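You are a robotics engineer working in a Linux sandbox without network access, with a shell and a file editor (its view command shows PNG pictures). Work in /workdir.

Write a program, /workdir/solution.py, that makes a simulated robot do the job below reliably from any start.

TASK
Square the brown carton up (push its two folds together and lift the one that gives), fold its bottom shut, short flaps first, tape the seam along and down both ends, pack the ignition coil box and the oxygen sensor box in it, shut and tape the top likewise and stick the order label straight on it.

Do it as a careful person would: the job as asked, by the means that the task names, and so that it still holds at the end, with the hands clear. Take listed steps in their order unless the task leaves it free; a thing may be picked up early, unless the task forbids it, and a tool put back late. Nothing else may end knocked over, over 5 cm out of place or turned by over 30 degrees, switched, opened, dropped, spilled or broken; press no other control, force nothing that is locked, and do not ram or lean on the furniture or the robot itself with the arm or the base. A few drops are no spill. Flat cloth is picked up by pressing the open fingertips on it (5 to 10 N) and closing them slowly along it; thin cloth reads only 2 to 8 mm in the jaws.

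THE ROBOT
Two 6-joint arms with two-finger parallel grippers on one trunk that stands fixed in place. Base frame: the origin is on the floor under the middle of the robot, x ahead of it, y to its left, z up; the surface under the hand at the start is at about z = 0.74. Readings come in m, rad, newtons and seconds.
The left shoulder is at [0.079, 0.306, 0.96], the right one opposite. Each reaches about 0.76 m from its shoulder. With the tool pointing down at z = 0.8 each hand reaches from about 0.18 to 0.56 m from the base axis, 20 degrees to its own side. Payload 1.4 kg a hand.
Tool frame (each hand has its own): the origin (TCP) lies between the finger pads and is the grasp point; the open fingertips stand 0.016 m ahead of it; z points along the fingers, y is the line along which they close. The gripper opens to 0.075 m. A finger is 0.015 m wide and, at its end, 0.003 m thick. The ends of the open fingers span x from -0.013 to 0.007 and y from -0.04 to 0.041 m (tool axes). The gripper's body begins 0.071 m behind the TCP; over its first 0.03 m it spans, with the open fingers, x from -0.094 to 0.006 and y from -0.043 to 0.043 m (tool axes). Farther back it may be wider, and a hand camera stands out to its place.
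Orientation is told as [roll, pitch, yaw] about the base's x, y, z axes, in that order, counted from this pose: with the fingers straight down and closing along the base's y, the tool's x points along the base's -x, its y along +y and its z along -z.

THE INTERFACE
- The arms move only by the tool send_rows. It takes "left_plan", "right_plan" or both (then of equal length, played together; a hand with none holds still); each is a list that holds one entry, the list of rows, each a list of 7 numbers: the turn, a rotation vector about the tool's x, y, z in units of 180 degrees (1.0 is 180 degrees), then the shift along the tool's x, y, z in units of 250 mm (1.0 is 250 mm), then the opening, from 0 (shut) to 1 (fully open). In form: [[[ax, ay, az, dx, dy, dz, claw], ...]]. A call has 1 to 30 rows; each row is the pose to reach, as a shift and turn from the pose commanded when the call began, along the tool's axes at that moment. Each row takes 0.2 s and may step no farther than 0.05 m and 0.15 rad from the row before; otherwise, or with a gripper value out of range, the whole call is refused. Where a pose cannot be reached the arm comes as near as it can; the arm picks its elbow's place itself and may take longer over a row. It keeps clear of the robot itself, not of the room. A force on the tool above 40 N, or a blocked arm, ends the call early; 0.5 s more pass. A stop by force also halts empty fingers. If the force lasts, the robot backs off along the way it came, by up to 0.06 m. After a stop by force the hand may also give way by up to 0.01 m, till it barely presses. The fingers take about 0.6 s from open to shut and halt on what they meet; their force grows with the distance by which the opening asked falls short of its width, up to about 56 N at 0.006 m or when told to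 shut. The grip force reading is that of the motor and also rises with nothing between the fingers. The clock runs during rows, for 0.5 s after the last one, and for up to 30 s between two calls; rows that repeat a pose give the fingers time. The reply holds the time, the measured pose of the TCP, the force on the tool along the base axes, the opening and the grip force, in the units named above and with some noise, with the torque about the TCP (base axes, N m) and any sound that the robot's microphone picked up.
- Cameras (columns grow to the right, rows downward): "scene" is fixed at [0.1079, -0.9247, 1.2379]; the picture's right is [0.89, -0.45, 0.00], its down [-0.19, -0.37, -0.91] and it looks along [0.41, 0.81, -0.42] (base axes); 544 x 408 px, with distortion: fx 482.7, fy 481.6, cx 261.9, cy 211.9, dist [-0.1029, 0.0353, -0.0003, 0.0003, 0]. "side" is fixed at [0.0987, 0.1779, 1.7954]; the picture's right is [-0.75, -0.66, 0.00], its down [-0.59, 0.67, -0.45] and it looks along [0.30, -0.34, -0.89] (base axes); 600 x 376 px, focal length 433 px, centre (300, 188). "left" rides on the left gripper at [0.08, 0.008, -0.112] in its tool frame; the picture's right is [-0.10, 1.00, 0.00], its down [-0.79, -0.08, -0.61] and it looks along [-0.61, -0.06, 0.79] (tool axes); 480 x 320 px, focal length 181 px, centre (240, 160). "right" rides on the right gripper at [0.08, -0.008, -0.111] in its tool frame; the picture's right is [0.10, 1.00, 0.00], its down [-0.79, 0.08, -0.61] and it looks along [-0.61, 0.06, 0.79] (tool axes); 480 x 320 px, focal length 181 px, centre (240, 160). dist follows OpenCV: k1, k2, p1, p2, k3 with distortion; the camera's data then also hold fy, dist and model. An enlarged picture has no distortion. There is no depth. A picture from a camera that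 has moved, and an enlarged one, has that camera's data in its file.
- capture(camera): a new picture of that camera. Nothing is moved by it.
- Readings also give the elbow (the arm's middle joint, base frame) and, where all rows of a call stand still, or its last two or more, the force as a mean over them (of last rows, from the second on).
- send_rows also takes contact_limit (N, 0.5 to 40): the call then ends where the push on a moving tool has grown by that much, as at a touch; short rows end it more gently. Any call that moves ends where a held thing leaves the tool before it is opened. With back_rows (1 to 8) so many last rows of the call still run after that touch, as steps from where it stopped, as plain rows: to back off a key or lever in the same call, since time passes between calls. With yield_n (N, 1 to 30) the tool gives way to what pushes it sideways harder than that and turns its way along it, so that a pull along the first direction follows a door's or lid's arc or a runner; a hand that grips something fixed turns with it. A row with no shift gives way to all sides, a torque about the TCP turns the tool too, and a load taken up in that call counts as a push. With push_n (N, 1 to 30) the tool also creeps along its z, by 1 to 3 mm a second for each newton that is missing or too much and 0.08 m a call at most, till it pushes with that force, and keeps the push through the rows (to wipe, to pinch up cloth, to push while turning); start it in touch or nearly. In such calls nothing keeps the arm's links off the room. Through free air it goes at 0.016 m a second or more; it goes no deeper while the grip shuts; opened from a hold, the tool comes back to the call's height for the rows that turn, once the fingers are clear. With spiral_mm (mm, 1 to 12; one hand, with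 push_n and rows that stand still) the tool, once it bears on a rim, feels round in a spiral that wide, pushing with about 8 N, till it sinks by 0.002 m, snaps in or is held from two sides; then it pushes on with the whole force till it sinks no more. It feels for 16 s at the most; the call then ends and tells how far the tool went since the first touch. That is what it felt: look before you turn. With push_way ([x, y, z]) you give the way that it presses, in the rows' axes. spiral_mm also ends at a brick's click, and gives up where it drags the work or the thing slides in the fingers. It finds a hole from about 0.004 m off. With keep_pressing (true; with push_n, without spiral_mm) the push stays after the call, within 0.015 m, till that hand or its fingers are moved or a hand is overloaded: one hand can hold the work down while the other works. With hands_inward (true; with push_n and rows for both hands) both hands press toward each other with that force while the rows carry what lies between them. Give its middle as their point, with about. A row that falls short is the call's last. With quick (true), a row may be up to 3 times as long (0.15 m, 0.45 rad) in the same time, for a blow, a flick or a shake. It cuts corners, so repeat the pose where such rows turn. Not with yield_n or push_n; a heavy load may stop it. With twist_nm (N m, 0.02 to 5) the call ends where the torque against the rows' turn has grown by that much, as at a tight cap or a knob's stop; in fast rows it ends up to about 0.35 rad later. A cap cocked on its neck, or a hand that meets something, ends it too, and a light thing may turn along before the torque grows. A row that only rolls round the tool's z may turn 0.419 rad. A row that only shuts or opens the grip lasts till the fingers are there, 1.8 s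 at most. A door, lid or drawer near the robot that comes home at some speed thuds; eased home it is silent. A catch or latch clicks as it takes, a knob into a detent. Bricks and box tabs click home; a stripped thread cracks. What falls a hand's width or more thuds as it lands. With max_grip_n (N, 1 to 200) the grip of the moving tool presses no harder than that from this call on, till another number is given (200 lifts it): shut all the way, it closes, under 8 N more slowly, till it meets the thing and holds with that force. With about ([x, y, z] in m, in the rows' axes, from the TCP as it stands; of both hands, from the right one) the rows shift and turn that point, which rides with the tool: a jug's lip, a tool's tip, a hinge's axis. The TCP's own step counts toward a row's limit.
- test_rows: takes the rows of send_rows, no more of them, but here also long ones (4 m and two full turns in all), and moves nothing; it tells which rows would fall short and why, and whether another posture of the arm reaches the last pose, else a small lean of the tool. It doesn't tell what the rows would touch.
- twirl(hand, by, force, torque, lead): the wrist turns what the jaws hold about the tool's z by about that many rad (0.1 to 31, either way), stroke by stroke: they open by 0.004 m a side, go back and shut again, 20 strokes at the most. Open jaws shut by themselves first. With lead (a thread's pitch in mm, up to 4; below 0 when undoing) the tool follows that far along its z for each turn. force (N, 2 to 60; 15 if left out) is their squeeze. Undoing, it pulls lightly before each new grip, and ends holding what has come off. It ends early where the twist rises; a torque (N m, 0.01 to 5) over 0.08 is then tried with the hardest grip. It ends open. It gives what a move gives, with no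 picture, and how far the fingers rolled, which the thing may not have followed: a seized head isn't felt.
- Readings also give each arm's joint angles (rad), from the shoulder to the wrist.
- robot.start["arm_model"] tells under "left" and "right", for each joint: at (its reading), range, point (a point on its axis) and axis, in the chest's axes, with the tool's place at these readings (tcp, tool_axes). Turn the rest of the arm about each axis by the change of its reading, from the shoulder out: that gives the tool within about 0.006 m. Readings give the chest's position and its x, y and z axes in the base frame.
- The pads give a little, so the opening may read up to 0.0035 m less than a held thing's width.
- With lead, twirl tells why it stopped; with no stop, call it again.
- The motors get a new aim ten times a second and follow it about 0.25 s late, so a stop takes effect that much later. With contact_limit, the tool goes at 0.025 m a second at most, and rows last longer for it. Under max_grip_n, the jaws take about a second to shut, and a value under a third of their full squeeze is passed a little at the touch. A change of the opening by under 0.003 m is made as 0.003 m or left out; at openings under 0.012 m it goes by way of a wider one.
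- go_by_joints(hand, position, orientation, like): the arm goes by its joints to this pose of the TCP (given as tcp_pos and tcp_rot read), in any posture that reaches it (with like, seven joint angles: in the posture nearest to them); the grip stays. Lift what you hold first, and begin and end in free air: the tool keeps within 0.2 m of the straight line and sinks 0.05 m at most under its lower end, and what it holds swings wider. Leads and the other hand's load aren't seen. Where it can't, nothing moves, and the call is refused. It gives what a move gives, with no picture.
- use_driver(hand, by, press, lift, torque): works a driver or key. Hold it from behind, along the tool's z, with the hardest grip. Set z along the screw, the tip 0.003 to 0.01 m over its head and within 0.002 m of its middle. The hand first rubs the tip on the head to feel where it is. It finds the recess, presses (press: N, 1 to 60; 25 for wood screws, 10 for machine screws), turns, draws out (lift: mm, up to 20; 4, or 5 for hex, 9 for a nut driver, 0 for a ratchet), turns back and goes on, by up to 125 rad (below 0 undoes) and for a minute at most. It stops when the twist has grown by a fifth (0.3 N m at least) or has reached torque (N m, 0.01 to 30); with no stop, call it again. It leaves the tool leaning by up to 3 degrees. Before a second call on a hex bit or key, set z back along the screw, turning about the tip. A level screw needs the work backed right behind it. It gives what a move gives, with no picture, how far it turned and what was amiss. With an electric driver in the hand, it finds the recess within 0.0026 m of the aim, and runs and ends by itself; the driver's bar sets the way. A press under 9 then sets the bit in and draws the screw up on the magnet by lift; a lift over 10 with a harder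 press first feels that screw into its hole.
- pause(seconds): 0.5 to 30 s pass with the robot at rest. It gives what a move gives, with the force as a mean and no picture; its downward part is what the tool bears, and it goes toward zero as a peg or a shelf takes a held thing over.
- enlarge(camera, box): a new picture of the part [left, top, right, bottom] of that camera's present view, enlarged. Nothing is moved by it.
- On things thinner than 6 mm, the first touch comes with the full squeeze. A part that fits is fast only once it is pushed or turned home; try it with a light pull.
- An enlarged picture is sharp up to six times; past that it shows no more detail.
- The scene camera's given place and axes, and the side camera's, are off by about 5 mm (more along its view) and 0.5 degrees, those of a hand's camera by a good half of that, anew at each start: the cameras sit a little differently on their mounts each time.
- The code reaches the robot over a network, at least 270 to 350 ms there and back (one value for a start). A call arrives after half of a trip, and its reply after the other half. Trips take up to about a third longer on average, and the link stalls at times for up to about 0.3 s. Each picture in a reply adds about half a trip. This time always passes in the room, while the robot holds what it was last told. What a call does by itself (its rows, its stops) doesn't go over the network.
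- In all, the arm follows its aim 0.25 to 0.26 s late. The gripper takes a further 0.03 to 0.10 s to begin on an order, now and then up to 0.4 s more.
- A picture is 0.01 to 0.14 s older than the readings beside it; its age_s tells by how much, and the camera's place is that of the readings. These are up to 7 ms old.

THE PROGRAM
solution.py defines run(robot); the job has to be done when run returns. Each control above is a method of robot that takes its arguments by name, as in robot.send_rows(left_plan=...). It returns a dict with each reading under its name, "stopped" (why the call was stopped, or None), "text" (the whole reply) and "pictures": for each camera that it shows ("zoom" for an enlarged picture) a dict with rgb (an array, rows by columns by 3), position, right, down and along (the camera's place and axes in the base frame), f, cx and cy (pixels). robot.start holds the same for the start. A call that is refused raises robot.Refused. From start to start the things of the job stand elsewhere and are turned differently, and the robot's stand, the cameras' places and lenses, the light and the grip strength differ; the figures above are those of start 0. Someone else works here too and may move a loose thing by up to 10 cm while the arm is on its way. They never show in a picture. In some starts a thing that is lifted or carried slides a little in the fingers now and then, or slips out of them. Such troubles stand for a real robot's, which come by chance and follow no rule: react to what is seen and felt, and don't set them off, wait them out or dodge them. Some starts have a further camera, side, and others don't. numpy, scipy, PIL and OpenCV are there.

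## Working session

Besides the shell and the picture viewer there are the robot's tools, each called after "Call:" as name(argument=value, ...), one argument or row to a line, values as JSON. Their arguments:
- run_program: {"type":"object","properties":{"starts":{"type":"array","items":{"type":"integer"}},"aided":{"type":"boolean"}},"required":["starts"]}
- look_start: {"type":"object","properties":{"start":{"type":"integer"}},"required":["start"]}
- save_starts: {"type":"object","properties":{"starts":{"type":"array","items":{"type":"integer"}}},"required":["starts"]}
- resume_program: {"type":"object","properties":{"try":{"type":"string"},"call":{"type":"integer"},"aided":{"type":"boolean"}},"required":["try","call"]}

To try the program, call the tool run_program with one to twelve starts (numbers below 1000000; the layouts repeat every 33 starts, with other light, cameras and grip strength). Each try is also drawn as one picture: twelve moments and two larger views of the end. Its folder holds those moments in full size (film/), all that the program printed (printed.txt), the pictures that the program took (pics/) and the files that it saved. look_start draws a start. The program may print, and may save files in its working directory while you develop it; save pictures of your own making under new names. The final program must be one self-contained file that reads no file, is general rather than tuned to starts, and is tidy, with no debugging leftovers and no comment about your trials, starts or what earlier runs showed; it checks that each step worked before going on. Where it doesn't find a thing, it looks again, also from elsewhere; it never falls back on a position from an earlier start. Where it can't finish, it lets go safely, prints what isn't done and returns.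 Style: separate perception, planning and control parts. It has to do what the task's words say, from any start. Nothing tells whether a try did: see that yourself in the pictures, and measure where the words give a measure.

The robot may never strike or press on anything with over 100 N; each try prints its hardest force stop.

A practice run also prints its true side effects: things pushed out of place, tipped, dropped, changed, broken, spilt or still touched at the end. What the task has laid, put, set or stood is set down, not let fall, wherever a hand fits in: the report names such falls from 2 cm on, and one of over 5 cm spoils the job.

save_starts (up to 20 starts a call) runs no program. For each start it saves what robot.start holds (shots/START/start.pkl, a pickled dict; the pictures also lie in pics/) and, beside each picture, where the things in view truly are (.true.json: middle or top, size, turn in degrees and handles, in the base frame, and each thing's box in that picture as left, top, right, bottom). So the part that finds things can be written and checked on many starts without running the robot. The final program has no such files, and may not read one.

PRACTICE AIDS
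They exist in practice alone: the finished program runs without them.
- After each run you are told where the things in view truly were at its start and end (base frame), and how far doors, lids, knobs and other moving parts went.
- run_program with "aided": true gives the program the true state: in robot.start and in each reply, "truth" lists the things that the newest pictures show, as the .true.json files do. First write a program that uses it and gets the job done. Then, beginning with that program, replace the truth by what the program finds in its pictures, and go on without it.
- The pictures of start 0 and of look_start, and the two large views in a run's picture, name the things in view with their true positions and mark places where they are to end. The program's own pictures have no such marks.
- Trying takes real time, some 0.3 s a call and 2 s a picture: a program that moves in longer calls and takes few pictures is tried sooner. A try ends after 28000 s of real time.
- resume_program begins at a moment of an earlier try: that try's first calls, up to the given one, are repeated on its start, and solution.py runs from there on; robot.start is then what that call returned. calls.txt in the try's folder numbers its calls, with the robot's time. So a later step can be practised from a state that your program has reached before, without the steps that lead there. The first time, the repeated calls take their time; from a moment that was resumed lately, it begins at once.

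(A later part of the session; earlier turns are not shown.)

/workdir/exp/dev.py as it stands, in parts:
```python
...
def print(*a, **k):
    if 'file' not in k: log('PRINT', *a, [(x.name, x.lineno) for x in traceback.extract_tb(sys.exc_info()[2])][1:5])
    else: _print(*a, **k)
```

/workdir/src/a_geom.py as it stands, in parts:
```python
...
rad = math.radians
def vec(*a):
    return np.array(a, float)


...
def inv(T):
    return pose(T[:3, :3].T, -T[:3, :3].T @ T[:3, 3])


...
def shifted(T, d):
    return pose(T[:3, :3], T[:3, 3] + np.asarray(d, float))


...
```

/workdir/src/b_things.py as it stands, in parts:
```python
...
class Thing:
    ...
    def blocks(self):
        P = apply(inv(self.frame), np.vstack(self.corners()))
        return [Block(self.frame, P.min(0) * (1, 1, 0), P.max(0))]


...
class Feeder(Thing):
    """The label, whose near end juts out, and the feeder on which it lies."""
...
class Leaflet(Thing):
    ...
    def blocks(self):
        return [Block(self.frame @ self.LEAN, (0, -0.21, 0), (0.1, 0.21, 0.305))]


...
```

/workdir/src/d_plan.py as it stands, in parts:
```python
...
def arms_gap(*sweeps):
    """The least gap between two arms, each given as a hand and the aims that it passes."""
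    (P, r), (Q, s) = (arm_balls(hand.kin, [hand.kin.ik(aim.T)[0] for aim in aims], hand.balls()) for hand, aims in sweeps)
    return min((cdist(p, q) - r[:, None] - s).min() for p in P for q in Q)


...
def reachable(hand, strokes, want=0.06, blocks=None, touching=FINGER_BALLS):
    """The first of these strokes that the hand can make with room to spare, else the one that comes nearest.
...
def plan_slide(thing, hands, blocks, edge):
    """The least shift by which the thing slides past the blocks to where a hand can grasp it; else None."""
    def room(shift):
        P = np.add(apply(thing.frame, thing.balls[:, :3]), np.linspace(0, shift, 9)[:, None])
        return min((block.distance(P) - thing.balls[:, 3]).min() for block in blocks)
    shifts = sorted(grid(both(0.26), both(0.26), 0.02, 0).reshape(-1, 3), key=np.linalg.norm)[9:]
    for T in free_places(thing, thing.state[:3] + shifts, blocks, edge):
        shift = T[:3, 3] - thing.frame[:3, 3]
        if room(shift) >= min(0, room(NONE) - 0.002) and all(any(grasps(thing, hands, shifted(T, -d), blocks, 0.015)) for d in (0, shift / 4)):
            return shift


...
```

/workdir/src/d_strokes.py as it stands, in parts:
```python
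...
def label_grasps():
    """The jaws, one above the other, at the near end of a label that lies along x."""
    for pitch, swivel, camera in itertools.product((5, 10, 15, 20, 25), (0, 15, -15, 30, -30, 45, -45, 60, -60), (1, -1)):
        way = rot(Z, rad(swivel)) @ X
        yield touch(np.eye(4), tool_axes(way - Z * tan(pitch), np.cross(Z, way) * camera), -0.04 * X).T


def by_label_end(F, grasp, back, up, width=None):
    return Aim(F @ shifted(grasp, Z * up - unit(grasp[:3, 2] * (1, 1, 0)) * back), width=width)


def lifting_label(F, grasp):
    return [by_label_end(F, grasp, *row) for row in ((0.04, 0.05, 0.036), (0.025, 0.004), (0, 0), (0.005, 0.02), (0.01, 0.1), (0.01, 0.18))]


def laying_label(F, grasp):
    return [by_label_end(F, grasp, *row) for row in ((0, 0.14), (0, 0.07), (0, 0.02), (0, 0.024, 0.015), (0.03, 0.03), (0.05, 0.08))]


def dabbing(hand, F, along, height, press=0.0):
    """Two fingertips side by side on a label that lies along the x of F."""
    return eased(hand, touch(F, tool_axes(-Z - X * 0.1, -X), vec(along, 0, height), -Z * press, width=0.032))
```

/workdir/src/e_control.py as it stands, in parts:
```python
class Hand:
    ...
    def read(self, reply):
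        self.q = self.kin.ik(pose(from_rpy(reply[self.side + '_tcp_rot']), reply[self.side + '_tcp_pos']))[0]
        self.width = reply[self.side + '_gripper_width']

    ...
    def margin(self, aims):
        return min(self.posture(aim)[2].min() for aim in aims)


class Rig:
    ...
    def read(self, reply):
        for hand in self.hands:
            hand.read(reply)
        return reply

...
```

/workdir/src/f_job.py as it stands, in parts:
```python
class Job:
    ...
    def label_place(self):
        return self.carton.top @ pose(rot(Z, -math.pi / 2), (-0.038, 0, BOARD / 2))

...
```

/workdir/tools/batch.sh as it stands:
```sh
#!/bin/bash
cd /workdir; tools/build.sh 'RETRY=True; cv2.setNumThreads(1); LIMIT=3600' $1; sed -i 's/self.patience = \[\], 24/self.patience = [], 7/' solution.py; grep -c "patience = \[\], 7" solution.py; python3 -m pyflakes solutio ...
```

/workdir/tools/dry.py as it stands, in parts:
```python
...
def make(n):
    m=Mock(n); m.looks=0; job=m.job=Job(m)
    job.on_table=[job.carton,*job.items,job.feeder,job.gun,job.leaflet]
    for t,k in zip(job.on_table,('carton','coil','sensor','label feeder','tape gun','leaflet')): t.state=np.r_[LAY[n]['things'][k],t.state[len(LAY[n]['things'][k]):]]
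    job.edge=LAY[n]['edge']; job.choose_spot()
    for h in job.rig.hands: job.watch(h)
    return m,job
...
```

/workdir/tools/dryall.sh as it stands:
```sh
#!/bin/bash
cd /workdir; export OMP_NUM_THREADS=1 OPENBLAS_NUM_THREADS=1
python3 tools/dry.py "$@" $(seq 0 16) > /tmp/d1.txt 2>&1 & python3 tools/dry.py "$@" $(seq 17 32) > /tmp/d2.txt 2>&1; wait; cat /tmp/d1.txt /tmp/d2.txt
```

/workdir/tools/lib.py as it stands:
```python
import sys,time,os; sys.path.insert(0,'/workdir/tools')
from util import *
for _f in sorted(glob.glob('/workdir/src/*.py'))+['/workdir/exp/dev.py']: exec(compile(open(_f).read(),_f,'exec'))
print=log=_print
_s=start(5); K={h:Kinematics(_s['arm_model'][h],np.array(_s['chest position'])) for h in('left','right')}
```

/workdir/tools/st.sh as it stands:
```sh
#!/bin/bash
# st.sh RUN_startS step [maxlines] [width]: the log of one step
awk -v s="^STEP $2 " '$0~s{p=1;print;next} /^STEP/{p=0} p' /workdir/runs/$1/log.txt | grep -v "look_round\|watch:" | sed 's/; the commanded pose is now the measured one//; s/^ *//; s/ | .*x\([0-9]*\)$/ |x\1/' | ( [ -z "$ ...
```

```bash
cd /workdir && export OMP_NUM_THREADS=1 && sed -i 's/grid(both(0.26), both(0.26), 0.02, 0)/grid(both(0.32), both(0.32), 0.02, 0)/' src/d_plan.py && time tools/dryall.sh | cut -c1-220
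```

```text
0 0.415  268 calls 53 looks 983 s cpu 30 | 
1 0.415  DRAG-oxyg 277 calls 55 looks 1004 s cpu 38 | 14 pack  (10s)
2 0.421  SLID-tape 271 calls 55 looks 1000 s cpu 32 | 
3 0.415  263 calls 51 looks 972 s cpu 32 | 
4 0.415  263 calls 51 looks 973 s cpu 32 | 14 pack obstl=0.008 (5s)
5 0.415  276 calls 55 looks 1000 s cpu 33 | 
6 0.415  262 calls 51 looks 975 s cpu 31 | 
7 0.415  270 calls 53 looks 1003 s cpu 29 | 
8 0.415  278 calls 55 looks 1015 s cpu 34 | 
9 0.415  276 calls 55 looks 1002 s cpu 35 | 
10 0.415  272 calls 53 looks 1002 s cpu 33 | 
11 0.415  261 calls 51 looks 960 s cpu 31 | 4 square_up obstr=-0.009 (0s)
12 0.415  269 calls 53 looks 982 s cpu 33 | 
13 0.415  267 calls 53 looks 982 s cpu 32 | 2 make_room obstl=0.006 (1s)
14 0.415  262 calls 51 looks 969 s cpu 31 | 
15 0.415  268 calls 53 looks 981 s cpu 32 | 
16 0.415  268 calls 53 looks 977 s cpu 30 | 
17 0.428  266 calls 53 looks 990 s cpu 33 | 
18 0.415  272 calls 53 looks 992 s cpu 33 | 
19 0.415  261 calls 51 looks 970 s cpu 32 | 
20 0.415  270 calls 53 looks 984 s cpu 32 | 20 lay_label arms=0.002 (2s)
21 0.415  276 calls 55 looks 1002 s cpu 33 | 4 square_up obstr=-0.009 (0s)
22 0.415  260 calls 51 looks 961 s cpu 31 | 
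23 0.44  264 calls 53 looks 981 s cpu 28 | 
24 0.415  HOOK-oxyg DRAG-oxyg 290 calls 59 looks 1047 s cpu 34 | 2 make_room obstr=0.007 obstl=-0.002 (3s)
25 0.415  268 calls 53 looks 990 s cpu 33 | 13 pack obstr=0.006 ml=0.008 (5s)
26 0.415  SLID-oxyg 270 calls 55 looks 991 s cpu 34 | 13 pack  (9s)
27 0.415  278 calls 55 looks 1004 s cpu 33 | 
28 0.445  256 calls 51 looks 962 s cpu 30 | 
29 0.415  276 calls 55 looks 1013 s cpu 34 | 
30 0.415  DRAG-igni 266 calls 53 looks 970 s cpu 30 | 
31 0.415  278 calls 55 looks 1020 s cpu 35 | 
32 0.415  261 calls 51 looks 967 s cpu 32 | 
real	9m7.436s
user	17m6.454s
sys	0m24.420s
```

```bash
cd /workdir && export OMP_NUM_THREADS=1 && (python3 tools/dry.py -v 20 | cut -c1-200 &  python3 tools/dry.py -v -to 4 11 21 | cut -c1-200; wait); tools/st.sh 067_start20 20 60 200
```

```text
       line 318 self.rig.move({left: [stroke.left(0, out=0.015, up=0.012), stroke.left obstr=-0.009
       line 322 self.rig.move({hand: [eased(hand, aim) for aim in aims] for hand, aims obstr=0.006
11 0.415  24 calls 5 looks 78 s cpu 2 | 4 square_up obstr=-0.009 (0s)
       line 318 self.rig.move({left: [stroke.left(0, out=0.015, up=0.012), stroke.left obstr=-0.009
       line 322 self.rig.move({hand: [eased(hand, aim) for aim in aims] for hand, aims obstr=0.006
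21 0.415  41 calls 9 looks 121 s cpu 4 | 4 square_up obstr=-0.009 (0s)
       line 562 self.go(left, *aims[:3], within=0.012) obstl=0.004
       line 563 self.rig.grip(left, 0) obstl=0.004
       line 564 self.go(left, *aims[3:], step=0.012) obstl=-0.001
       line 587 self.go(left, *laying_label(place, grasp)[3:], step=0.006) arms=0.002
20 0.415  270 calls 53 looks 984 s cpu 31 | 20 lay_label arms=0.002 (2s)
STEP 20 lay the label on t=1089 call=419 real=2466
. 1099 c421 take_label:2051 |l [415 261 864] e[-0 -1 -1] F[0 0 0] w36.1
m61 ok label [478 301] [8.8] E[-2 4] -0 t0 |x3
. 1103 c425 take_label:2052 |l [440 296 816] e[1 1 1] F[-0 -0 2] w36.1
. 1105 c426 take_label:2053 |l [440 296 820] e[1 2 5] F[-1 -1 3] w0.4
. 1109 c427 take_label:2054 |l [432 289 996] e[-0 3 1] F[-0 -1 -1] w0.4
. 1116 c429 lay_label:2065 |l [353 -115 989] e[-1 2 5] F[1 3 -0] w0.4
. 1121 c430 lay_label:2067 |l [353 -120 862] e[-1 -2 -3] F[0 2 0] w0.4
. 1125 c431 lay_label:2068 |r [449 -199 894] e[-2 -3 -1] F[1 -0 0] w31.9
m62 ok label [381 -146] [-38.5] E[-0 2] -0 t14 |x1
. 1130 c435 lay_label:2076 |r [410 -171 848] e[2 -3 2] F[-1 1 12] w31.9
TEXT send_rows ['left hand out of reach, approached as far as the arm can: row 8 (row 8: the arm would meet the other arm; short by 0.008 m and 0.0 rad)']
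. 1134 c437 lay_label:2077 |l [327 -121 876] e[1 0 -0] F[1 1 -1] w15.2
PRINT Trying to lay the label on: an arm fell short of its aim [('lay_label', 2077), ('go', 1560), ('move', 1508), ('play', 2189)]
. 1135 c438 let_go:1639 |l [329 -122 875] e[2 -0 -1] F[0 1 2] w15.2
. 1136 c439 let_go:1640 |l [329 -122 875] e[2 -1 -0] F[-0 1 0] w35.3
TEXT send_rows ['left hand out of reach, approached as far as the arm can: row 2 (row 2: the arm would meet the other arm; short by 0.01 m and 0.0 rad)']
. 1139 c441 let_go:1641 |l [324 -122 878] e[1 0 1] F[0 0 0] w35.3
. 1140 c442 let_go:1639 |r [410 -173 844] e[-1 -2 -2] F[-0 -0 1] w31.9
. 1142 c443 let_go:1640 |r [411 -173 845] e[0 -1 -1] F[1 1 0] w52.1
. 1145 c444 let_go:1641 |r [412 -177 917] e[-2 -2 -3] F[-0 -1 -1] w52.1
m63 ok carton [416 -114] [48.4 90.6 90.0 90.0 90.0 90.0] E[-2 4 0] 0 t90 lw=89 ft=90 rt=90 bt=90 lt=90 |x3
m64 ok gun [492 -606] [21.5] E[-1 10] -0 t0 |x2
m65 ok leaflet [722 -253] [-1.4] |x2
m66 ok label [378 -139] [-38.8] E[-5 5] 2 t0 |x13
```

```bash
cd /workdir && export OMP_NUM_THREADS=1 && cat > /tmp/l.py <<'E'
import sys; sys.argv=sys.argv[:1]; __name__='x'
exec(open('/workdir/tools/dry.py').read())
for n in range(33):
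    m,job=make(n); L,R=job.rig.hands
    job.on_table=[t for t in job.on_table if t not in job.items]
    job.carton.stance=3; job.carton.state=vec(job.spot[0],-.108,rad(50),1.57,1.57,1.57,1.57,1.57)
    src=shifted(job.feeder.frame,Z*Feeder.HEIGHT); pl=job.label_place()
    strokes=(lifting_label(src,g)+laying_label(pl,g) for g in label_grasps())
    g=inv(src)@reachable(L,strokes,blocks=job.blocks())[2].T
    d=[dabbing(R,pl,.035,.002)]
    print(n,np.round(g[:3,2],2),np.round(g[:3,0],1),[round(1000*arms_gap((L,[by_label_end(pl,g,*r)]),(R,d))) for r in ((0,.02),(.03,.03),(.05,.08),(.06,.05),(.07,.045))],round(L.margin([by_label_end(pl,g,.06,.05)]),2))
E
python3 /tmp/l.py
```

```text
0 [ 0.45 -0.78 -0.42] [-0.9 -0.5  0. ] [27, 40, 22, 49, 59] 0.49
1 [ 0.97 -0.   -0.26] [-0.  1.  0.] [43, 52, 29, 56, 66] 0.43
2 [ 0.97  0.   -0.26] [-0.  1.  0.] [43, 52, 29, 56, 66] 0.43
3 [ 0.94 -0.   -0.34] [0. 1. 0.] [36, 47, 27, 54, 64] 0.58
4 [ 0.97  0.   -0.26] [-0.  1.  0.] [43, 52, 29, 56, 66] 0.43
5 [ 0.97 -0.   -0.26] [ 0. -1.  0.] [43, 52, 29, 56, 66] 0.29
6 [ 0.97  0.   -0.26] [0. 1. 0.] [43, 52, 29, 56, 66] 0.43
7 [ 0.97 -0.   -0.26] [-0.  1.  0.] [43, 52, 29, 56, 66] 0.43
8 [ 0.97  0.   -0.26] [-0.  1.  0.] [43, 52, 29, 56, 66] 0.43
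9 [ 0.64 -0.64 -0.42] [-0.7 -0.7 -0. ] [28, 41, 23, 50, 60] 0.69
10 [ 0.94 -0.   -0.34] [0. 1. 0.] [36, 47, 27, 54, 64] 0.58
11 [ 0.94 -0.   -0.34] [-0.  1.  0.] [36, 47, 27, 54, 64] 0.58
12 [ 0.97  0.   -0.26] [0. 1. 0.] [43, 52, 29, 56, 66] 0.43
13 [ 0.91  0.24 -0.34] [-0.3  1.   0. ] [36, 47, 27, 54, 64] 0.68
14 [ 0.97  0.   -0.26] [0. 1. 0.] [43, 52, 29, 56, 66] 0.43
15 [ 0.97  0.   -0.26] [-0. -1.  0.] [43, 52, 29, 56, 66] 0.29
16 [ 0.97  0.   -0.26] [-0. -1.  0.] [43, 52, 29, 56, 66] 0.28
17 [ 0.97 -0.   -0.26] [-0.  1.  0.] [43, 52, 29, 56, 66] 0.43
18 [ 0.94  0.   -0.34] [-0.  1.  0.] [36, 47, 27, 54, 64] 0.58
19 [ 0.78 -0.45 -0.42] [ 0.5  0.9 -0. ] [29, 43, 24, 51, 62] 0.34
20 [ 0.68  0.68 -0.26] [-0.7  0.7  0. ] [42, 40, -1, 33, 37] 0.23
21 [ 0.97 -0.   -0.26] [0. 1. 0.] [43, 52, 29, 56, 66] 0.43
22 [ 0.97  0.   -0.26] [-0.  1.  0.] [43, 52, 29, 56, 66] 0.43
23 [ 0.93 -0.25 -0.26] [0.3 1.  0. ] [43, 52, 29, 56, 66] 0.31
24 [ 0.93 -0.25 -0.26] [0.3 1.  0. ] [43, 52, 29, 56, 66] 0.29
25 [ 0.97  0.   -0.26] [-0. -1.  0.] [43, 52, 29, 56, 66] 0.29
26 [ 0.97 -0.   -0.26] [-0.  1.  0.] [43, 52, 29, 56, 66] 0.43
27 [ 0.91  0.24 -0.34] [-0.3  1.   0. ] [36, 47, 27, 54, 64] 0.67
28 [ 0.97  0.   -0.26] [0. 1. 0.] [43, 52, 29, 56, 66] 0.43
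29 [ 0.91  0.24 -0.34] [-0.3  1.   0. ] [36, 47, 27, 54, 64] 0.67
30 [ 0.91  0.24 -0.34] [-0.3  1.   0. ] [36, 47, 27, 54, 64] 0.67
31 [ 0.78 -0.45 -0.42] [ 0.5  0.9 -0. ] [29, 43, 24, 51, 62] 0.34
32 [ 0.97 -0.   -0.26] [ 0. -1.  0.] [43, 52, 29, 56, 66] 0.29
```

```bash
cd /workdir && sed -i 's/(0.03, 0.03), (0.05, 0.08))\]/(0.03, 0.03), (0.06, 0.055))]/' src/d_strokes.py && grep -n "0.06, 0.055" src/d_strokes.py && tools/batch.sh
```

```text
240:    return [by_label_end(F, grasp, *row) for row in ((0, 0.14), (0, 0.07), (0, 0.02), (0, 0.024, 0.015), (0.03, 0.03), (0.06, 0.055))]
1
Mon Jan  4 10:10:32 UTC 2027
```

Call:
run_program(
  starts=[99,100,101,104,105,106,109,112,113,120,123,125],
  aided=true,
)

```text
start 99: the program ran to its end; ended at 1504 s after 601 calls; force stops 0; side effects: none; picture: runs/070_start99/film.png
truly, at the start (base frame, m): ignition coil box middle [0.303, 0.005, 0.762], turned -84.0 degrees; brown carton inside top [0.355, -0.275, 0.818], turned -51.0 degrees; oxygen sensor box middle [0.483, 0.004, 0.76], turned -116.0 degrees; order label middle [0.647, 0.011, 0.815], turned -74.0 degrees; brown carton left bottom flap middle [0.305, -0.277, 0.748], turned to 0.0 degrees (shut 90.0, open 0.0); brown carton left wall middle [0.371, -0.224, 0.748], turned to 2.0 degrees (shut 90.0, open 0.0); brown carton front bottom flap middle [0.321, -0.303, 0.742], turned to 0.0 degrees (shut 90.0, open 0.0); brown carton left top flap middle [0.437, -0.171, 0.748], turned to 0.0 degrees (shut 90.0, open 0.0); brown carton front top flap middle [0.459, -0.191, 0.742], turned to 0.0 degrees (shut 90.0, open 0.0); brown carton back bottom flap middle [0.415, -0.42, 0.751], turned to 0.0 degrees (shut 90.0, open 0.0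); brown carton back wall middle [0.484, -0.364, 0.751], turned to 178.0 degrees (shut 90.0, open 0.0); brown carton right bottom flap middle [0.437, -0.441, 0.744], turned to -0.0 degrees (shut 90.0, open 0.0); brown carton right wall middle [0.503, -0.387, 0.744], turned to 2.0 degrees (shut 90.0, open 0.0); brown carton back top flap middle [0.553, -0.308, 0.751], turned to 0.0 degrees (shut 90.0, open 0.0); brown carton right top flap middle [0.569, -0.334, 0.744], turned to -0.0 degrees (shut 90.0, open 0.0)
truly, at the end (base frame, m): order label middle [0.647, 0.011, 0.815], turned -74.0 degrees; brown carton front top flap middle [0.382, -0.015, 0.843], turned to 90.3 degrees (shut 90.0, open 0.0); brown carton back top flap middle [0.317, -0.058, 0.843], turned to 90.3 degrees (shut 90.0, open 0.0); brown carton left top flap middle [0.314, 0.022, 0.839], turned to 90.0 degrees (shut 90.0, open 0.0); brown carton right top flap middle [0.385, -0.095, 0.839], turned to 90.0 degrees (shut 90.0, open 0.0); brown carton left wall middle [0.294, 0.055, 0.792], turned to 88.9 degrees (shut 90.0, open 0.0); brown carton back wall middle [0.285, -0.078, 0.792], turned to 91.1 degrees (shut 90.0, open 0.0); brown carton right wall middle [0.405, -0.128, 0.792], turned to 88.9 degrees (shut 90.0, open 0.0); brown carton back bottom flap middle [0.317, -0.058, 0.742], turned to 90.0 degrees (shut 90.0, open 0.0); red tape gun middle [0.409, -0.653, 0.769], turned 33.0 degrees; label feeder middle [0.679, 0.02, 0.777], turned -74.0 degrees
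truly, parts that move: brown carton left bottom flap turns from 90 (shut) to 0 (open) degrees: 0 at the start, 0 to 135.9 on the way, 89.7 at the end; brown carton left wall turns from 90 (shut) to 0 (open) degrees: 2 at the start, 2 to 135 on the way, 88.9 at the end; brown carton front bottom flap turns from 90 (shut) to 0 (open) degrees: 0 at the start, 0 to 90.3 on the way, 90 at the end; brown carton left top flap turns from 90 (shut) to 0 (open) degrees: 0 at the start, 0 to 123.5 on the way, 90 at the end; brown carton front top flap turns from 90 (shut) to 0 (open) degrees: 0 at the start, -11.4 to 90.3 on the way, 90.3 at the end; brown carton back bottom flap turns from 90 (shut) to 0 (open) degrees: 0 at the start, -10.9 to 90.3 on the way, 90 at the end; brown carton back wall turns from 90 (shut) to 0 (open) degrees: 178 at the start, 45 to 178 on the way, 91.1 at the end; brown carton right bottom flap turns from 90 (shut) to 0 (open) degrees: -0 at the start, -0.1 to 136.8 on the way, 89.7 at the end

start 100: the program ran to its end; ended at 1301 s after 509 calls; force stops 0; side effects: none; picture: runs/070_start100/film.png
truly, at the start (base frame, m): brown carton middle [0.512, -0.194, 0.742], turned -119.0 degrees; ignition coil box middle [0.449, 0.082, 0.762], turned -153.0 degrees; brown carton inside top [0.472, -0.173, 0.818], turned -119.0 degrees; oxygen sensor box middle [0.689, -0.012, 0.76], turned -177.0 degrees; order label middle [0.682, 0.136, 0.815], turned -83.0 degrees; brown carton front bottom flap middle [0.434, -0.152, 0.742], turned to 0.0 degrees (shut 90.0, open 0.0); brown carton back bottom flap middle [0.362, -0.283, 0.751], turned to 0.0 degrees (shut 90.0, open 0.0); brown carton left bottom flap middle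 [0.452, -0.127, 0.748], turned to 0.0 degrees (shut 90.0, open 0.0); brown carton right bottom flap middle [0.35, -0.311, 0.744], turned to -0.0 degrees (shut 90.0, open 0.0); brown carton back wall middle [0.439, -0.326, 0.751], turned to 178.0 degrees (shut 90.0, open 0.0); brown carton left wall middle [0.526, -0.168, 0.748], turned to 2.0 degrees (shut 90.0, open 0.0); brown carton front top flap middle [0.589, -0.237, 0.742], turned to 0.0 degrees (shut 90.0, open 0.0); brown carton left top flap middle [0.6, -0.209, 0.748], turned to 0.0 degrees (shut 90.0, open 0.0); brown carton back top flap middle [0.517, -0.368, 0.751], turned to 0.0 degrees (shut 90.0, open 0.0); red tape gun middle [0.476, -0.543, 0.769], turned -18.0 degrees
truly, at the end (base frame, m): brown carton middle [0.473, -0.056, 0.792], turned -40.0 degrees; order label middle [0.409, -0.15, 0.845], turned -130.0 degrees; brown carton back top flap middle [0.4, -0.146, 0.843], turned to 90.2 degrees (shut 90.0, open 0.0); brown carton right top flap middle [0.476, -0.16, 0.839], turned to 89.9 degrees (shut 90.0, open 0.0); brown carton back wall middle [0.376, -0.175, 0.792], turned to 91.0 degrees (shut 90.0, open 0.0); brown carton left top flap middle [0.372, -0.071, 0.839], turned to 89.9 degrees (shut 90.0, open 0.0); brown carton front top flap middle [0.448, -0.085, 0.843], turned to 90.2 degrees (shut 90.0, open 0.0); brown carton right wall middle [0.506, -0.184, 0.792], turned to 89.0 degrees (shut 90.0, open 0.0); brown carton left wall middle [0.342, -0.047, 0.792], turned to 89.0 degrees (shut 90.0, open 0.0); brown carton front bottom flap middle [0.448, -0.085, 0.742], turned to 90.0 degrees (shut 90.0, open 0.0); red tape gun middle [0.475, -0.54, 0.769], turned -18.0 degrees
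truly, parts that move: brown carton front bottom flap turns from 90 (shut) to 0 (open) degrees: 0 at the start, -0.7 to 90.3 on the way, 90 at the end; brown carton back bottom flap turns from 90 (shut) to 0 (open) degrees: 0 at the start, -10.9 to 90.3 on the way, 90 at the end; brown carton left bottom flap turns from 90 (shut) to 0 (open) degrees: 0 at the start, 0 to 132.4 on the way, 89.7 at the end; brown carton right bottom flap turns from 90 (shut) to 0 (open) degrees: -0 at the start, -0 to 135.2 on the way, 89.7 at the end; brown carton back wall turns from 90 (shut) to 0 (open) degrees: 178 at the start, 45 to 178 on the way, 91 at the end; brown carton left wall turns from 90 (shut) to 0 (open) degrees: 2 at the start, 2 to 135 on the way, 89 at the end; brown carton front top flap turns from 90 (shut) to 0 (open) degrees: 0 at the start, -10.3 to 90.3 on the way, 90.2 at the end; brown carton left top flap turns from 90 (shut) to 0 (open) degrees: 0 at the start, 0 to 125.9 on the way, 89.9 at the end

start 101: the program ran to its end; ended at 1309 s after 522 calls; force stops 0; side effects: none; picture: runs/070_start101/film.png
truly, at the start (base frame, m): ignition coil box middle [0.455, 0.0, 0.762], turned -40.0 degrees; brown carton inside top [0.493, -0.214, 0.818], turned -128.0 degrees; oxygen sensor box middle [0.501, 0.156, 0.76], turned 51.0 degrees; order label middle [0.686, 0.059, 0.815], turned -113.0 degrees; brown carton back bottom flap middle [0.365, -0.304, 0.751], turned to 0.0 degrees (shut 90.0, open 0.0); brown carton front bottom flap middle [0.459, -0.187, 0.742], turned to 0.0 degrees (shut 90.0, open 0.0); brown carton left bottom flap middle [0.48, -0.166, 0.748], turned to 0.0 degrees (shut 90.0, open 0.0);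 brown carton back wall middle [0.435, -0.36, 0.751], turned to 178.0 degrees (shut 90.0, open 0.0); brown carton left wall middle [0.547, -0.218, 0.748], turned to 2.0 degrees (shut 90.0, open 0.0); brown carton back top flap middle [0.505, -0.415, 0.751], turned to 0.0 degrees (shut 90.0, open 0.0); brown carton front top flap middle [0.598, -0.297, 0.742], turned to 0.0 degrees (shut 90.0, open 0.0); brown carton left top flap middle [0.613, -0.271, 0.748], turned to 0.0 degrees (shut 90.0, open 0.0)
truly, at the end (base frame, m): brown carton middle [0.467, -0.055, 0.792], turned -40.0 degrees; order label middle [0.387, -0.143, 0.845], turned -130.0 degrees; brown carton back top flap middle [0.394, -0.144, 0.843], turned to 90.3 degrees (shut 90.0, open 0.0); brown carton back wall middle [0.369, -0.173, 0.792], turned to 90.6 degrees (shut 90.0, open 0.0); brown carton right top flap middle [0.47, -0.158, 0.839], turned to 90.0 degrees (shut 90.0, open 0.0); brown carton left top flap middle [0.366, -0.069, 0.839], turned to 90.0 degrees (shut 90.0, open 0.0); brown carton front top flap middle [0.442, -0.084, 0.843], turned to 90.2 degrees (shut 90.0, open 0.0); brown carton right wall middle [0.5, -0.183, 0.792], turned to 89.4 degrees (shut 90.0, open 0.0); brown carton left wall middle [0.336, -0.045, 0.792], turned to 89.4 degrees (shut 90.0, open 0.0)
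truly, parts that move: brown carton back bottom flap turns from 90 (shut) to 0 (open) degrees: 0 at the start, -10.4 to 90.3 on the way, 90 at the end; brown carton front bottom flap turns from 90 (shut) to 0 (open) degrees: 0 at the start, -0.8 to 90.3 on the way, 90 at the end; brown carton left bottom flap turns from 90 (shut) to 0 (open) degrees: 0 at the start, 0 to 134.5 on the way, 89.7 at the end; brown carton back wall turns from 90 (shut) to 0 (open) degrees: 178 at the start, 45 to 178 on the way, 90.6 at the end; brown carton left wall turns from 90 (shut) to 0 (open) degrees: 2 at the start, 2 to 135 on the way, 89.4 at the end; brown carton back top flap turns from 90 (shut) to 0 (open) degrees: 0 at the start, -0.1 to 90.3 on the way, 90.3 at the end; brown carton front top flap turns from 90 (shut) to 0 (open) degrees: 0 at the start, -11 to 90.3 on the way, 90.2 at the end; brown carton left top flap turns from 90 (shut) to 0 (open) degrees: 0 at the start, 0 to 127.1 on the way, 90 at the end

start 104: the program ran to its end; ended at 1361 s after 557 calls; force stops 0; side effects: none; picture: runs/070_start104/film.png
truly, at the start (base frame, m): brown carton middle [0.418, -0.184, 0.742], turned -85.0 degrees; ignition coil box middle [0.298, 0.121, 0.762], turned -90.0 degrees; brown carton inside top [0.374, -0.188, 0.818], turned -85.0 degrees; oxygen sensor box middle [0.505, 0.049, 0.76], turned -115.0 degrees; order label middle [0.619, 0.161, 0.815], turned -76.0 degrees; brown carton left bottom flap middle [0.331, -0.161, 0.748], turned to 0.0 degrees (shut 90.0, open 0.0); brown carton front bottom flap middle [0.33, -0.191, 0.742], turned to 0.0 degrees (shut 90.0, open 0.0); brown carton left wall middle [0.416, -0.154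, 0.748], turned to 2.0 degrees (shut 90.0, open 0.0); brown carton back bottom flap middle [0.342, -0.341, 0.751], turned to 0.0 degrees (shut 90.0, open 0.0); brown carton back wall middle [0.43, -0.334, 0.751], turned to 178.0 degrees (shut 90.0, open 0.0); brown carton left top flap middle [0.501, -0.147, 0.748], turned to 0.0 degrees (shut 90.0, open 0.0); brown carton front top flap middle [0.507, -0.177, 0.742], turned to 0.0 degrees (shut 90.0, open 0.0); brown carton back top flap middle [0.519, -0.326, 0.751], turned to 0.0 degrees (shut 90.0, open 0.0)
truly, at the end (base frame, m): brown carton middle [0.47, -0.059, 0.792], turned -41.0 degrees; order label middle [0.395, -0.144, 0.845], turned -131.0 degrees; brown carton back top flap middle [0.396, -0.147, 0.843], turned to 90.3 degrees (shut 90.0, open 0.0); brown carton back wall middle [0.371, -0.176, 0.792], turned to 90.6 degrees (shut 90.0, open 0.0); brown carton right top flap middle [0.473, -0.162, 0.839], turned to 90.0 degrees (shut 90.0, open 0.0); brown carton left top flap middle [0.369, -0.073, 0.839], turned to 90.0 degrees (shut 90.0, open 0.0); brown carton front top flap middle [0.445, -0.088, 0.843], turned to 90.2 degrees (shut 90.0, open 0.0); brown carton right wall middle [0.502, -0.187, 0.792], turned to 89.4 degrees (shut 90.0, open 0.0); brown carton left wall middle [0.339, -0.048, 0.792], turned to 89.4 degrees (shut 90.0, open 0.0); red tape gun middle [0.503, -0.535, 0.769], turned 26.0 degrees; label feeder middle [0.652, 0.168, 0.777], turned -76.0 degrees
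truly, parts that move: brown carton left bottom flap turns from 90 (shut) to 0 (open) degrees: 0 at the start, 0 to 134.8 on the way, 89.7 at the end; brown carton front bottom flap turns from 90 (shut) to 0 (open) degrees: 0 at the start, -0.2 to 90.3 on the way, 90 at the end; brown carton left wall turns from 90 (shut) to 0 (open) degrees: 2 at the start, 2 to 135 on the way, 89.4 at the end; brown carton back bottom flap turns from 90 (shut) to 0 (open) degrees: 0 at the start, -11.6 to 90.3 on the way, 90 at the end; brown carton back wall turns from 90 (shut) to 0 (open) degrees: 178 at the start, 45 to 178 on the way, 90.6 at the end; brown carton left top flap turns from 90 (shut) to 0 (open) degrees: 0 at the start, 0 to 126.5 on the way, 90 at the end; brown carton front top flap turns from 90 (shut) to 0 (open) degrees: 0 at the start, -11.4 to 90.3 on the way, 90.2 at the end; brown carton back top flap turns from 90 (shut) to 0 (open) degrees: 0 at the start, -0.7 to 90.3 on the way, 90.3 at the end

start 105: the program ran to its end; ended at 1126 s after 419 calls; force stops 0; side effects: none; picture: runs/070_start105/film.png
truly, at the start (base frame, m): ignition coil box middle [0.447, 0.216, 0.762], turned 29.0 degrees; brown carton inside top [0.415, 0.004, 0.818], turned -81.0 degrees; oxygen sensor box middle [0.653, 0.096, 0.76], turned -155.0 degrees; order label middle [0.618, 0.226, 0.815], turned -94.0 degrees; brown carton back bottom flap middle [0.395, -0.151, 0.751], turned to 0.0 degrees (shut 90.0, open 0.0); brown carton right bottom flap middle [0.404, -0.181, 0.744], turned to -0.0 degrees (shut 90.0, open 0.0); brown carton front bottom flap middle [0.371, -0.003, 0.742], turned to 0.0 degrees (shut 90.0, open 0.0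); brown carton left bottom flap middle [0.37, 0.027, 0.748], turned to 0.0 degrees (shut 90.0, open 0.0); brown carton back wall middle [0.483, -0.137, 0.751], turned to 178.0 degrees (shut 90.0, open 0.0); brown carton right wall middle [0.487, -0.167, 0.744], turned to 2.0 degrees (shut 90.0, open 0.0); brown carton left wall middle [0.454, 0.04, 0.748], turned to 2.0 degrees (shut 90.0, open 0.0); brown carton back top flap middle [0.57, -0.123, 0.751], turned to 0.0 degrees (shut 90.0, open 0.0); brown carton right top flap middle [0.571, -0.153, 0.744], turned to -0.0 degrees (shut 90.0, open 0.0); brown carton front top flap middle [0.546, 0.025, 0.742], turned to 0.0 degrees (shut 90.0, open 0.0); brown carton left top flap middle [0.538, 0.054, 0.748], turned to 0.0 degrees (shut 90.0, open 0.0); label feeder middle [0.651, 0.224, 0.777], turned -94.0 degrees
truly, at the end (base frame, m): brown carton middle [0.47, -0.052, 0.792], turned -40.0 degrees; order label middle [0.396, -0.141, 0.845], turned -129.0 degrees; brown carton back top flap middle [0.397, -0.142, 0.843], turned to 90.2 degrees (shut 90.0, open 0.0); brown carton back wall middle [0.372, -0.171, 0.792], turned to 90.9 degrees (shut 90.0, open 0.0); brown carton right top flap middle [0.473, -0.156, 0.839], turned to 89.9 degrees (shut 90.0, open 0.0); brown carton left top flap middle [0.369, -0.067, 0.839], turned to 89.9 degrees (shut 90.0, open 0.0); brown carton front top flap middle [0.445, -0.081, 0.843], turned to 90.2 degrees (shut 90.0, open 0.0); brown carton right wall middle [0.502, -0.181, 0.792], turned to 89.1 degrees (shut 90.0, open 0.0); brown carton back bottom flap middle [0.397, -0.142, 0.742], turned to 90.0 degrees (shut 90.0, open 0.0); brown carton left wall middle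 [0.339, -0.043, 0.792], turned to 89.1 degrees (shut 90.0, open 0.0); red tape gun middle [0.505, -0.463, 0.769], turned -18.0 degrees
truly, parts that move: brown carton back bottom flap turns from 90 (shut) to 0 (open) degrees: 0 at the start, -10.9 to 90.3 on the way, 90 at the end; brown carton right bottom flap turns from 90 (shut) to 0 (open) degrees: -0 at the start, -0 to 134.1 on the way, 89.7 at the end; brown carton front bottom flap turns from 90 (shut) to 0 (open) degrees: 0 at the start, -0.5 to 90.3 on the way, 90 at the end; brown carton left bottom flap turns from 90 (shut) to 0 (open) degrees: 0 at the start, 0 to 134.4 on the way, 89.7 at the end; brown carton back wall turns from 90 (shut) to 0 (open) degrees: 178 at the start, 45 to 178 on the way, 90.9 at the end; brown carton right wall turns from 90 (shut) to 0 (open) degrees: 2 at the start, 2 to 135 on the way, 89.1 at the end; brown carton left wall turns from 90 (shut) to 0 (open) degrees: 2 at the start, 2 to 135 on the way, 89.1 at the end; brown carton back top flap turns from 90 (shut) to 0 (open) degrees: 0 at the start, -0.2 to 90.3 on the way, 90.2 at the end

start 106: the program ran to its end; ended at 1180 s after 451 calls; force stops 0; side effects: none; picture: runs/070_start106/film.png
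truly, at the start (base frame, m): ignition coil box middle [0.326, 0.003, 0.762], turned 90.0 degrees; brown carton inside top [0.44, -0.219, 0.818], turned -148.0 degrees; oxygen sensor box middle [0.446, -0.021, 0.76], turned -178.0 degrees; order label middle [0.527, 0.134, 0.815], turned -93.0 degrees; brown carton back bottom flap middle [0.29, -0.261, 0.751], turned to 0.0 degrees (shut 90.0, open 0.0); brown carton right bottom flap middle [0.267, -0.281, 0.744], turned to -0.0 degrees (shut 90.0, open 0.0); brown carton back wall middle [0.337, -0.337, 0.751], turned to 178.0 degrees (shut 90.0, open 0.0); brown carton front bottom flap middle [0.417, -0.182, 0.742], turned to 0.0 degrees (shut 90.0, open 0.0); brown carton right wall middle [0.312, -0.353, 0.744], turned to 2.0 degrees (shut 90.0, open 0.0); brown carton left bottom flap middle [0.444, -0.169, 0.748], turned to 0.0 degrees (shut 90.0, open 0.0); brown carton left wall middle [0.49, -0.241, 0.748], turned to 2.0 degrees (shut 90.0, open 0.0); brown carton back top flap middle [0.385, -0.412, 0.751], turned to 0.0 degrees (shut 90.0, open 0.0); brown carton right top flap middle [0.357, -0.424, 0.744], turned to -0.0 degrees (shut 90.0, open 0.0); brown carton front top flap middle [0.511, -0.332, 0.742], turned to 0.0 degrees (shut 90.0, open 0.0); brown carton left top flap middle [0.535, -0.313, 0.748], turned to 0.0 degrees (shut 90.0, open 0.0); label feeder middle [0.56, 0.132, 0.777], turned -93.0 degrees
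truly, at the end (base frame, m): brown carton middle [0.473, -0.054, 0.792], turned -40.0 degrees; order label middle [0.399, -0.138, 0.845], turned -130.0 degrees; brown carton back top flap middle [0.399, -0.143, 0.843], turned to 90.3 degrees (shut 90.0, open 0.0); brown carton back wall middle [0.374, -0.172, 0.792], turned to 90.7 degrees (shut 90.0, open 0.0); brown carton right top flap middle [0.476, -0.158, 0.839], turned to 90.0 degrees (shut 90.0, open 0.0); brown carton left top flap middle [0.372, -0.068, 0.839], turned to 90.0 degrees (shut 90.0, open 0.0); brown carton front top flap middle [0.448, -0.083, 0.843], turned to 90.2 degrees (shut 90.0, open 0.0); brown carton right wall middle [0.505, -0.182, 0.792], turned to 89.3 degrees (shut 90.0, open 0.0); brown carton back bottom flap middle [0.399, -0.143, 0.742], turned to 90.0 degrees (shut 90.0, open 0.0); brown carton left wall middle [0.342, -0.044, 0.792], turned to 89.3 degrees (shut 90.0, open 0.0); label feeder middle [0.56, 0.132, 0.777], turned -93.0 degrees; leaflet middle [0.721, -0.353, 0.873], turned -104.0 degrees
truly, parts that move: brown carton back bottom flap turns from 90 (shut) to 0 (open) degrees: 0 at the start, -10.7 to 90.3 on the way, 90 at the end; brown carton right bottom flap turns from 90 (shut) to 0 (open) degrees: -0 at the start, -0 to 136.2 on the way, 89.7 at the end; brown carton back wall turns from 90 (shut) to 0 (open) degrees: 178 at the start, 45 to 178 on the way, 90.7 at the end; brown carton front bottom flap turns from 90 (shut) to 0 (open) degrees: 0 at the start, -0.4 to 90.3 on the way, 90 at the end; brown carton right wall turns from 90 (shut) to 0 (open) degrees: 2 at the start, 2 to 135 on the way, 89.3 at the end; brown carton left bottom flap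 turns from 90 (shut) to 0 (open) degrees: 0 at the start, 0 to 134.9 on the way, 89.7 at the end; brown carton left wall turns from 90 (shut) to 0 (open) degrees: 2 at the start, 2 to 135 on the way, 89.3 at the end; brown carton back top flap turns from 90 (shut) to 0 (open) degrees: 0 at the start, -0.1 to 90.3 on the way, 90.3 at the end

start 109: the program ran to its end; ended at 1180 s after 459 calls; force stops 0; side effects: none; picture: runs/070_start109/film.png
truly, at the start (base frame, m): brown carton middle [0.362, -0.159, 0.742], turned -91.0 degrees; ignition coil box middle [0.342, 0.225, 0.762], turned -71.0 degrees; brown carton inside top [0.317, -0.158, 0.818], turned -91.0 degrees; oxygen sensor box middle [0.366, 0.058, 0.76], turned 12.0 degrees; order label middle [0.48, 0.223, 0.815], turned -80.0 degrees; brown carton left bottom flap middle [0.278, -0.127, 0.748], turned to 0.0 degrees (shut 90.0, open 0.0); brown carton front bottom flap middle [0.273, -0.157, 0.742], turned to 0.0 degrees (shut 90.0, open 0.0); brown carton left wall middle [0.363, -0.129, 0.748], turned to 2.0 degrees (shut 90.0, open 0.0); brown carton back bottom flap middle [0.27, -0.307, 0.751], turned to 0.0 degrees (shut 90.0, open 0.0); brown carton back wall middle [0.359, -0.309, 0.751], turned to 178.0 degrees (shut 90.0, open 0.0); brown carton left top flap middle [0.447, -0.131, 0.748], turned to 0.0 degrees (shut 90.0, open 0.0); brown carton front top flap middle [0.451, -0.161, 0.742], turned to 0.0 degrees (shut 90.0, open 0.0); brown carton back top flap middle [0.447, -0.311, 0.751], turned to 0.0 degrees (shut 90.0, open 0.0); label feeder middle [0.513, 0.229, 0.777], turned -80.0 degrees; leaflet middle [0.684, -0.228, 0.873], turned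 -74.0 degrees; scrap tray middle [0.543, 0.725, 0.755], turned -88.0 degrees
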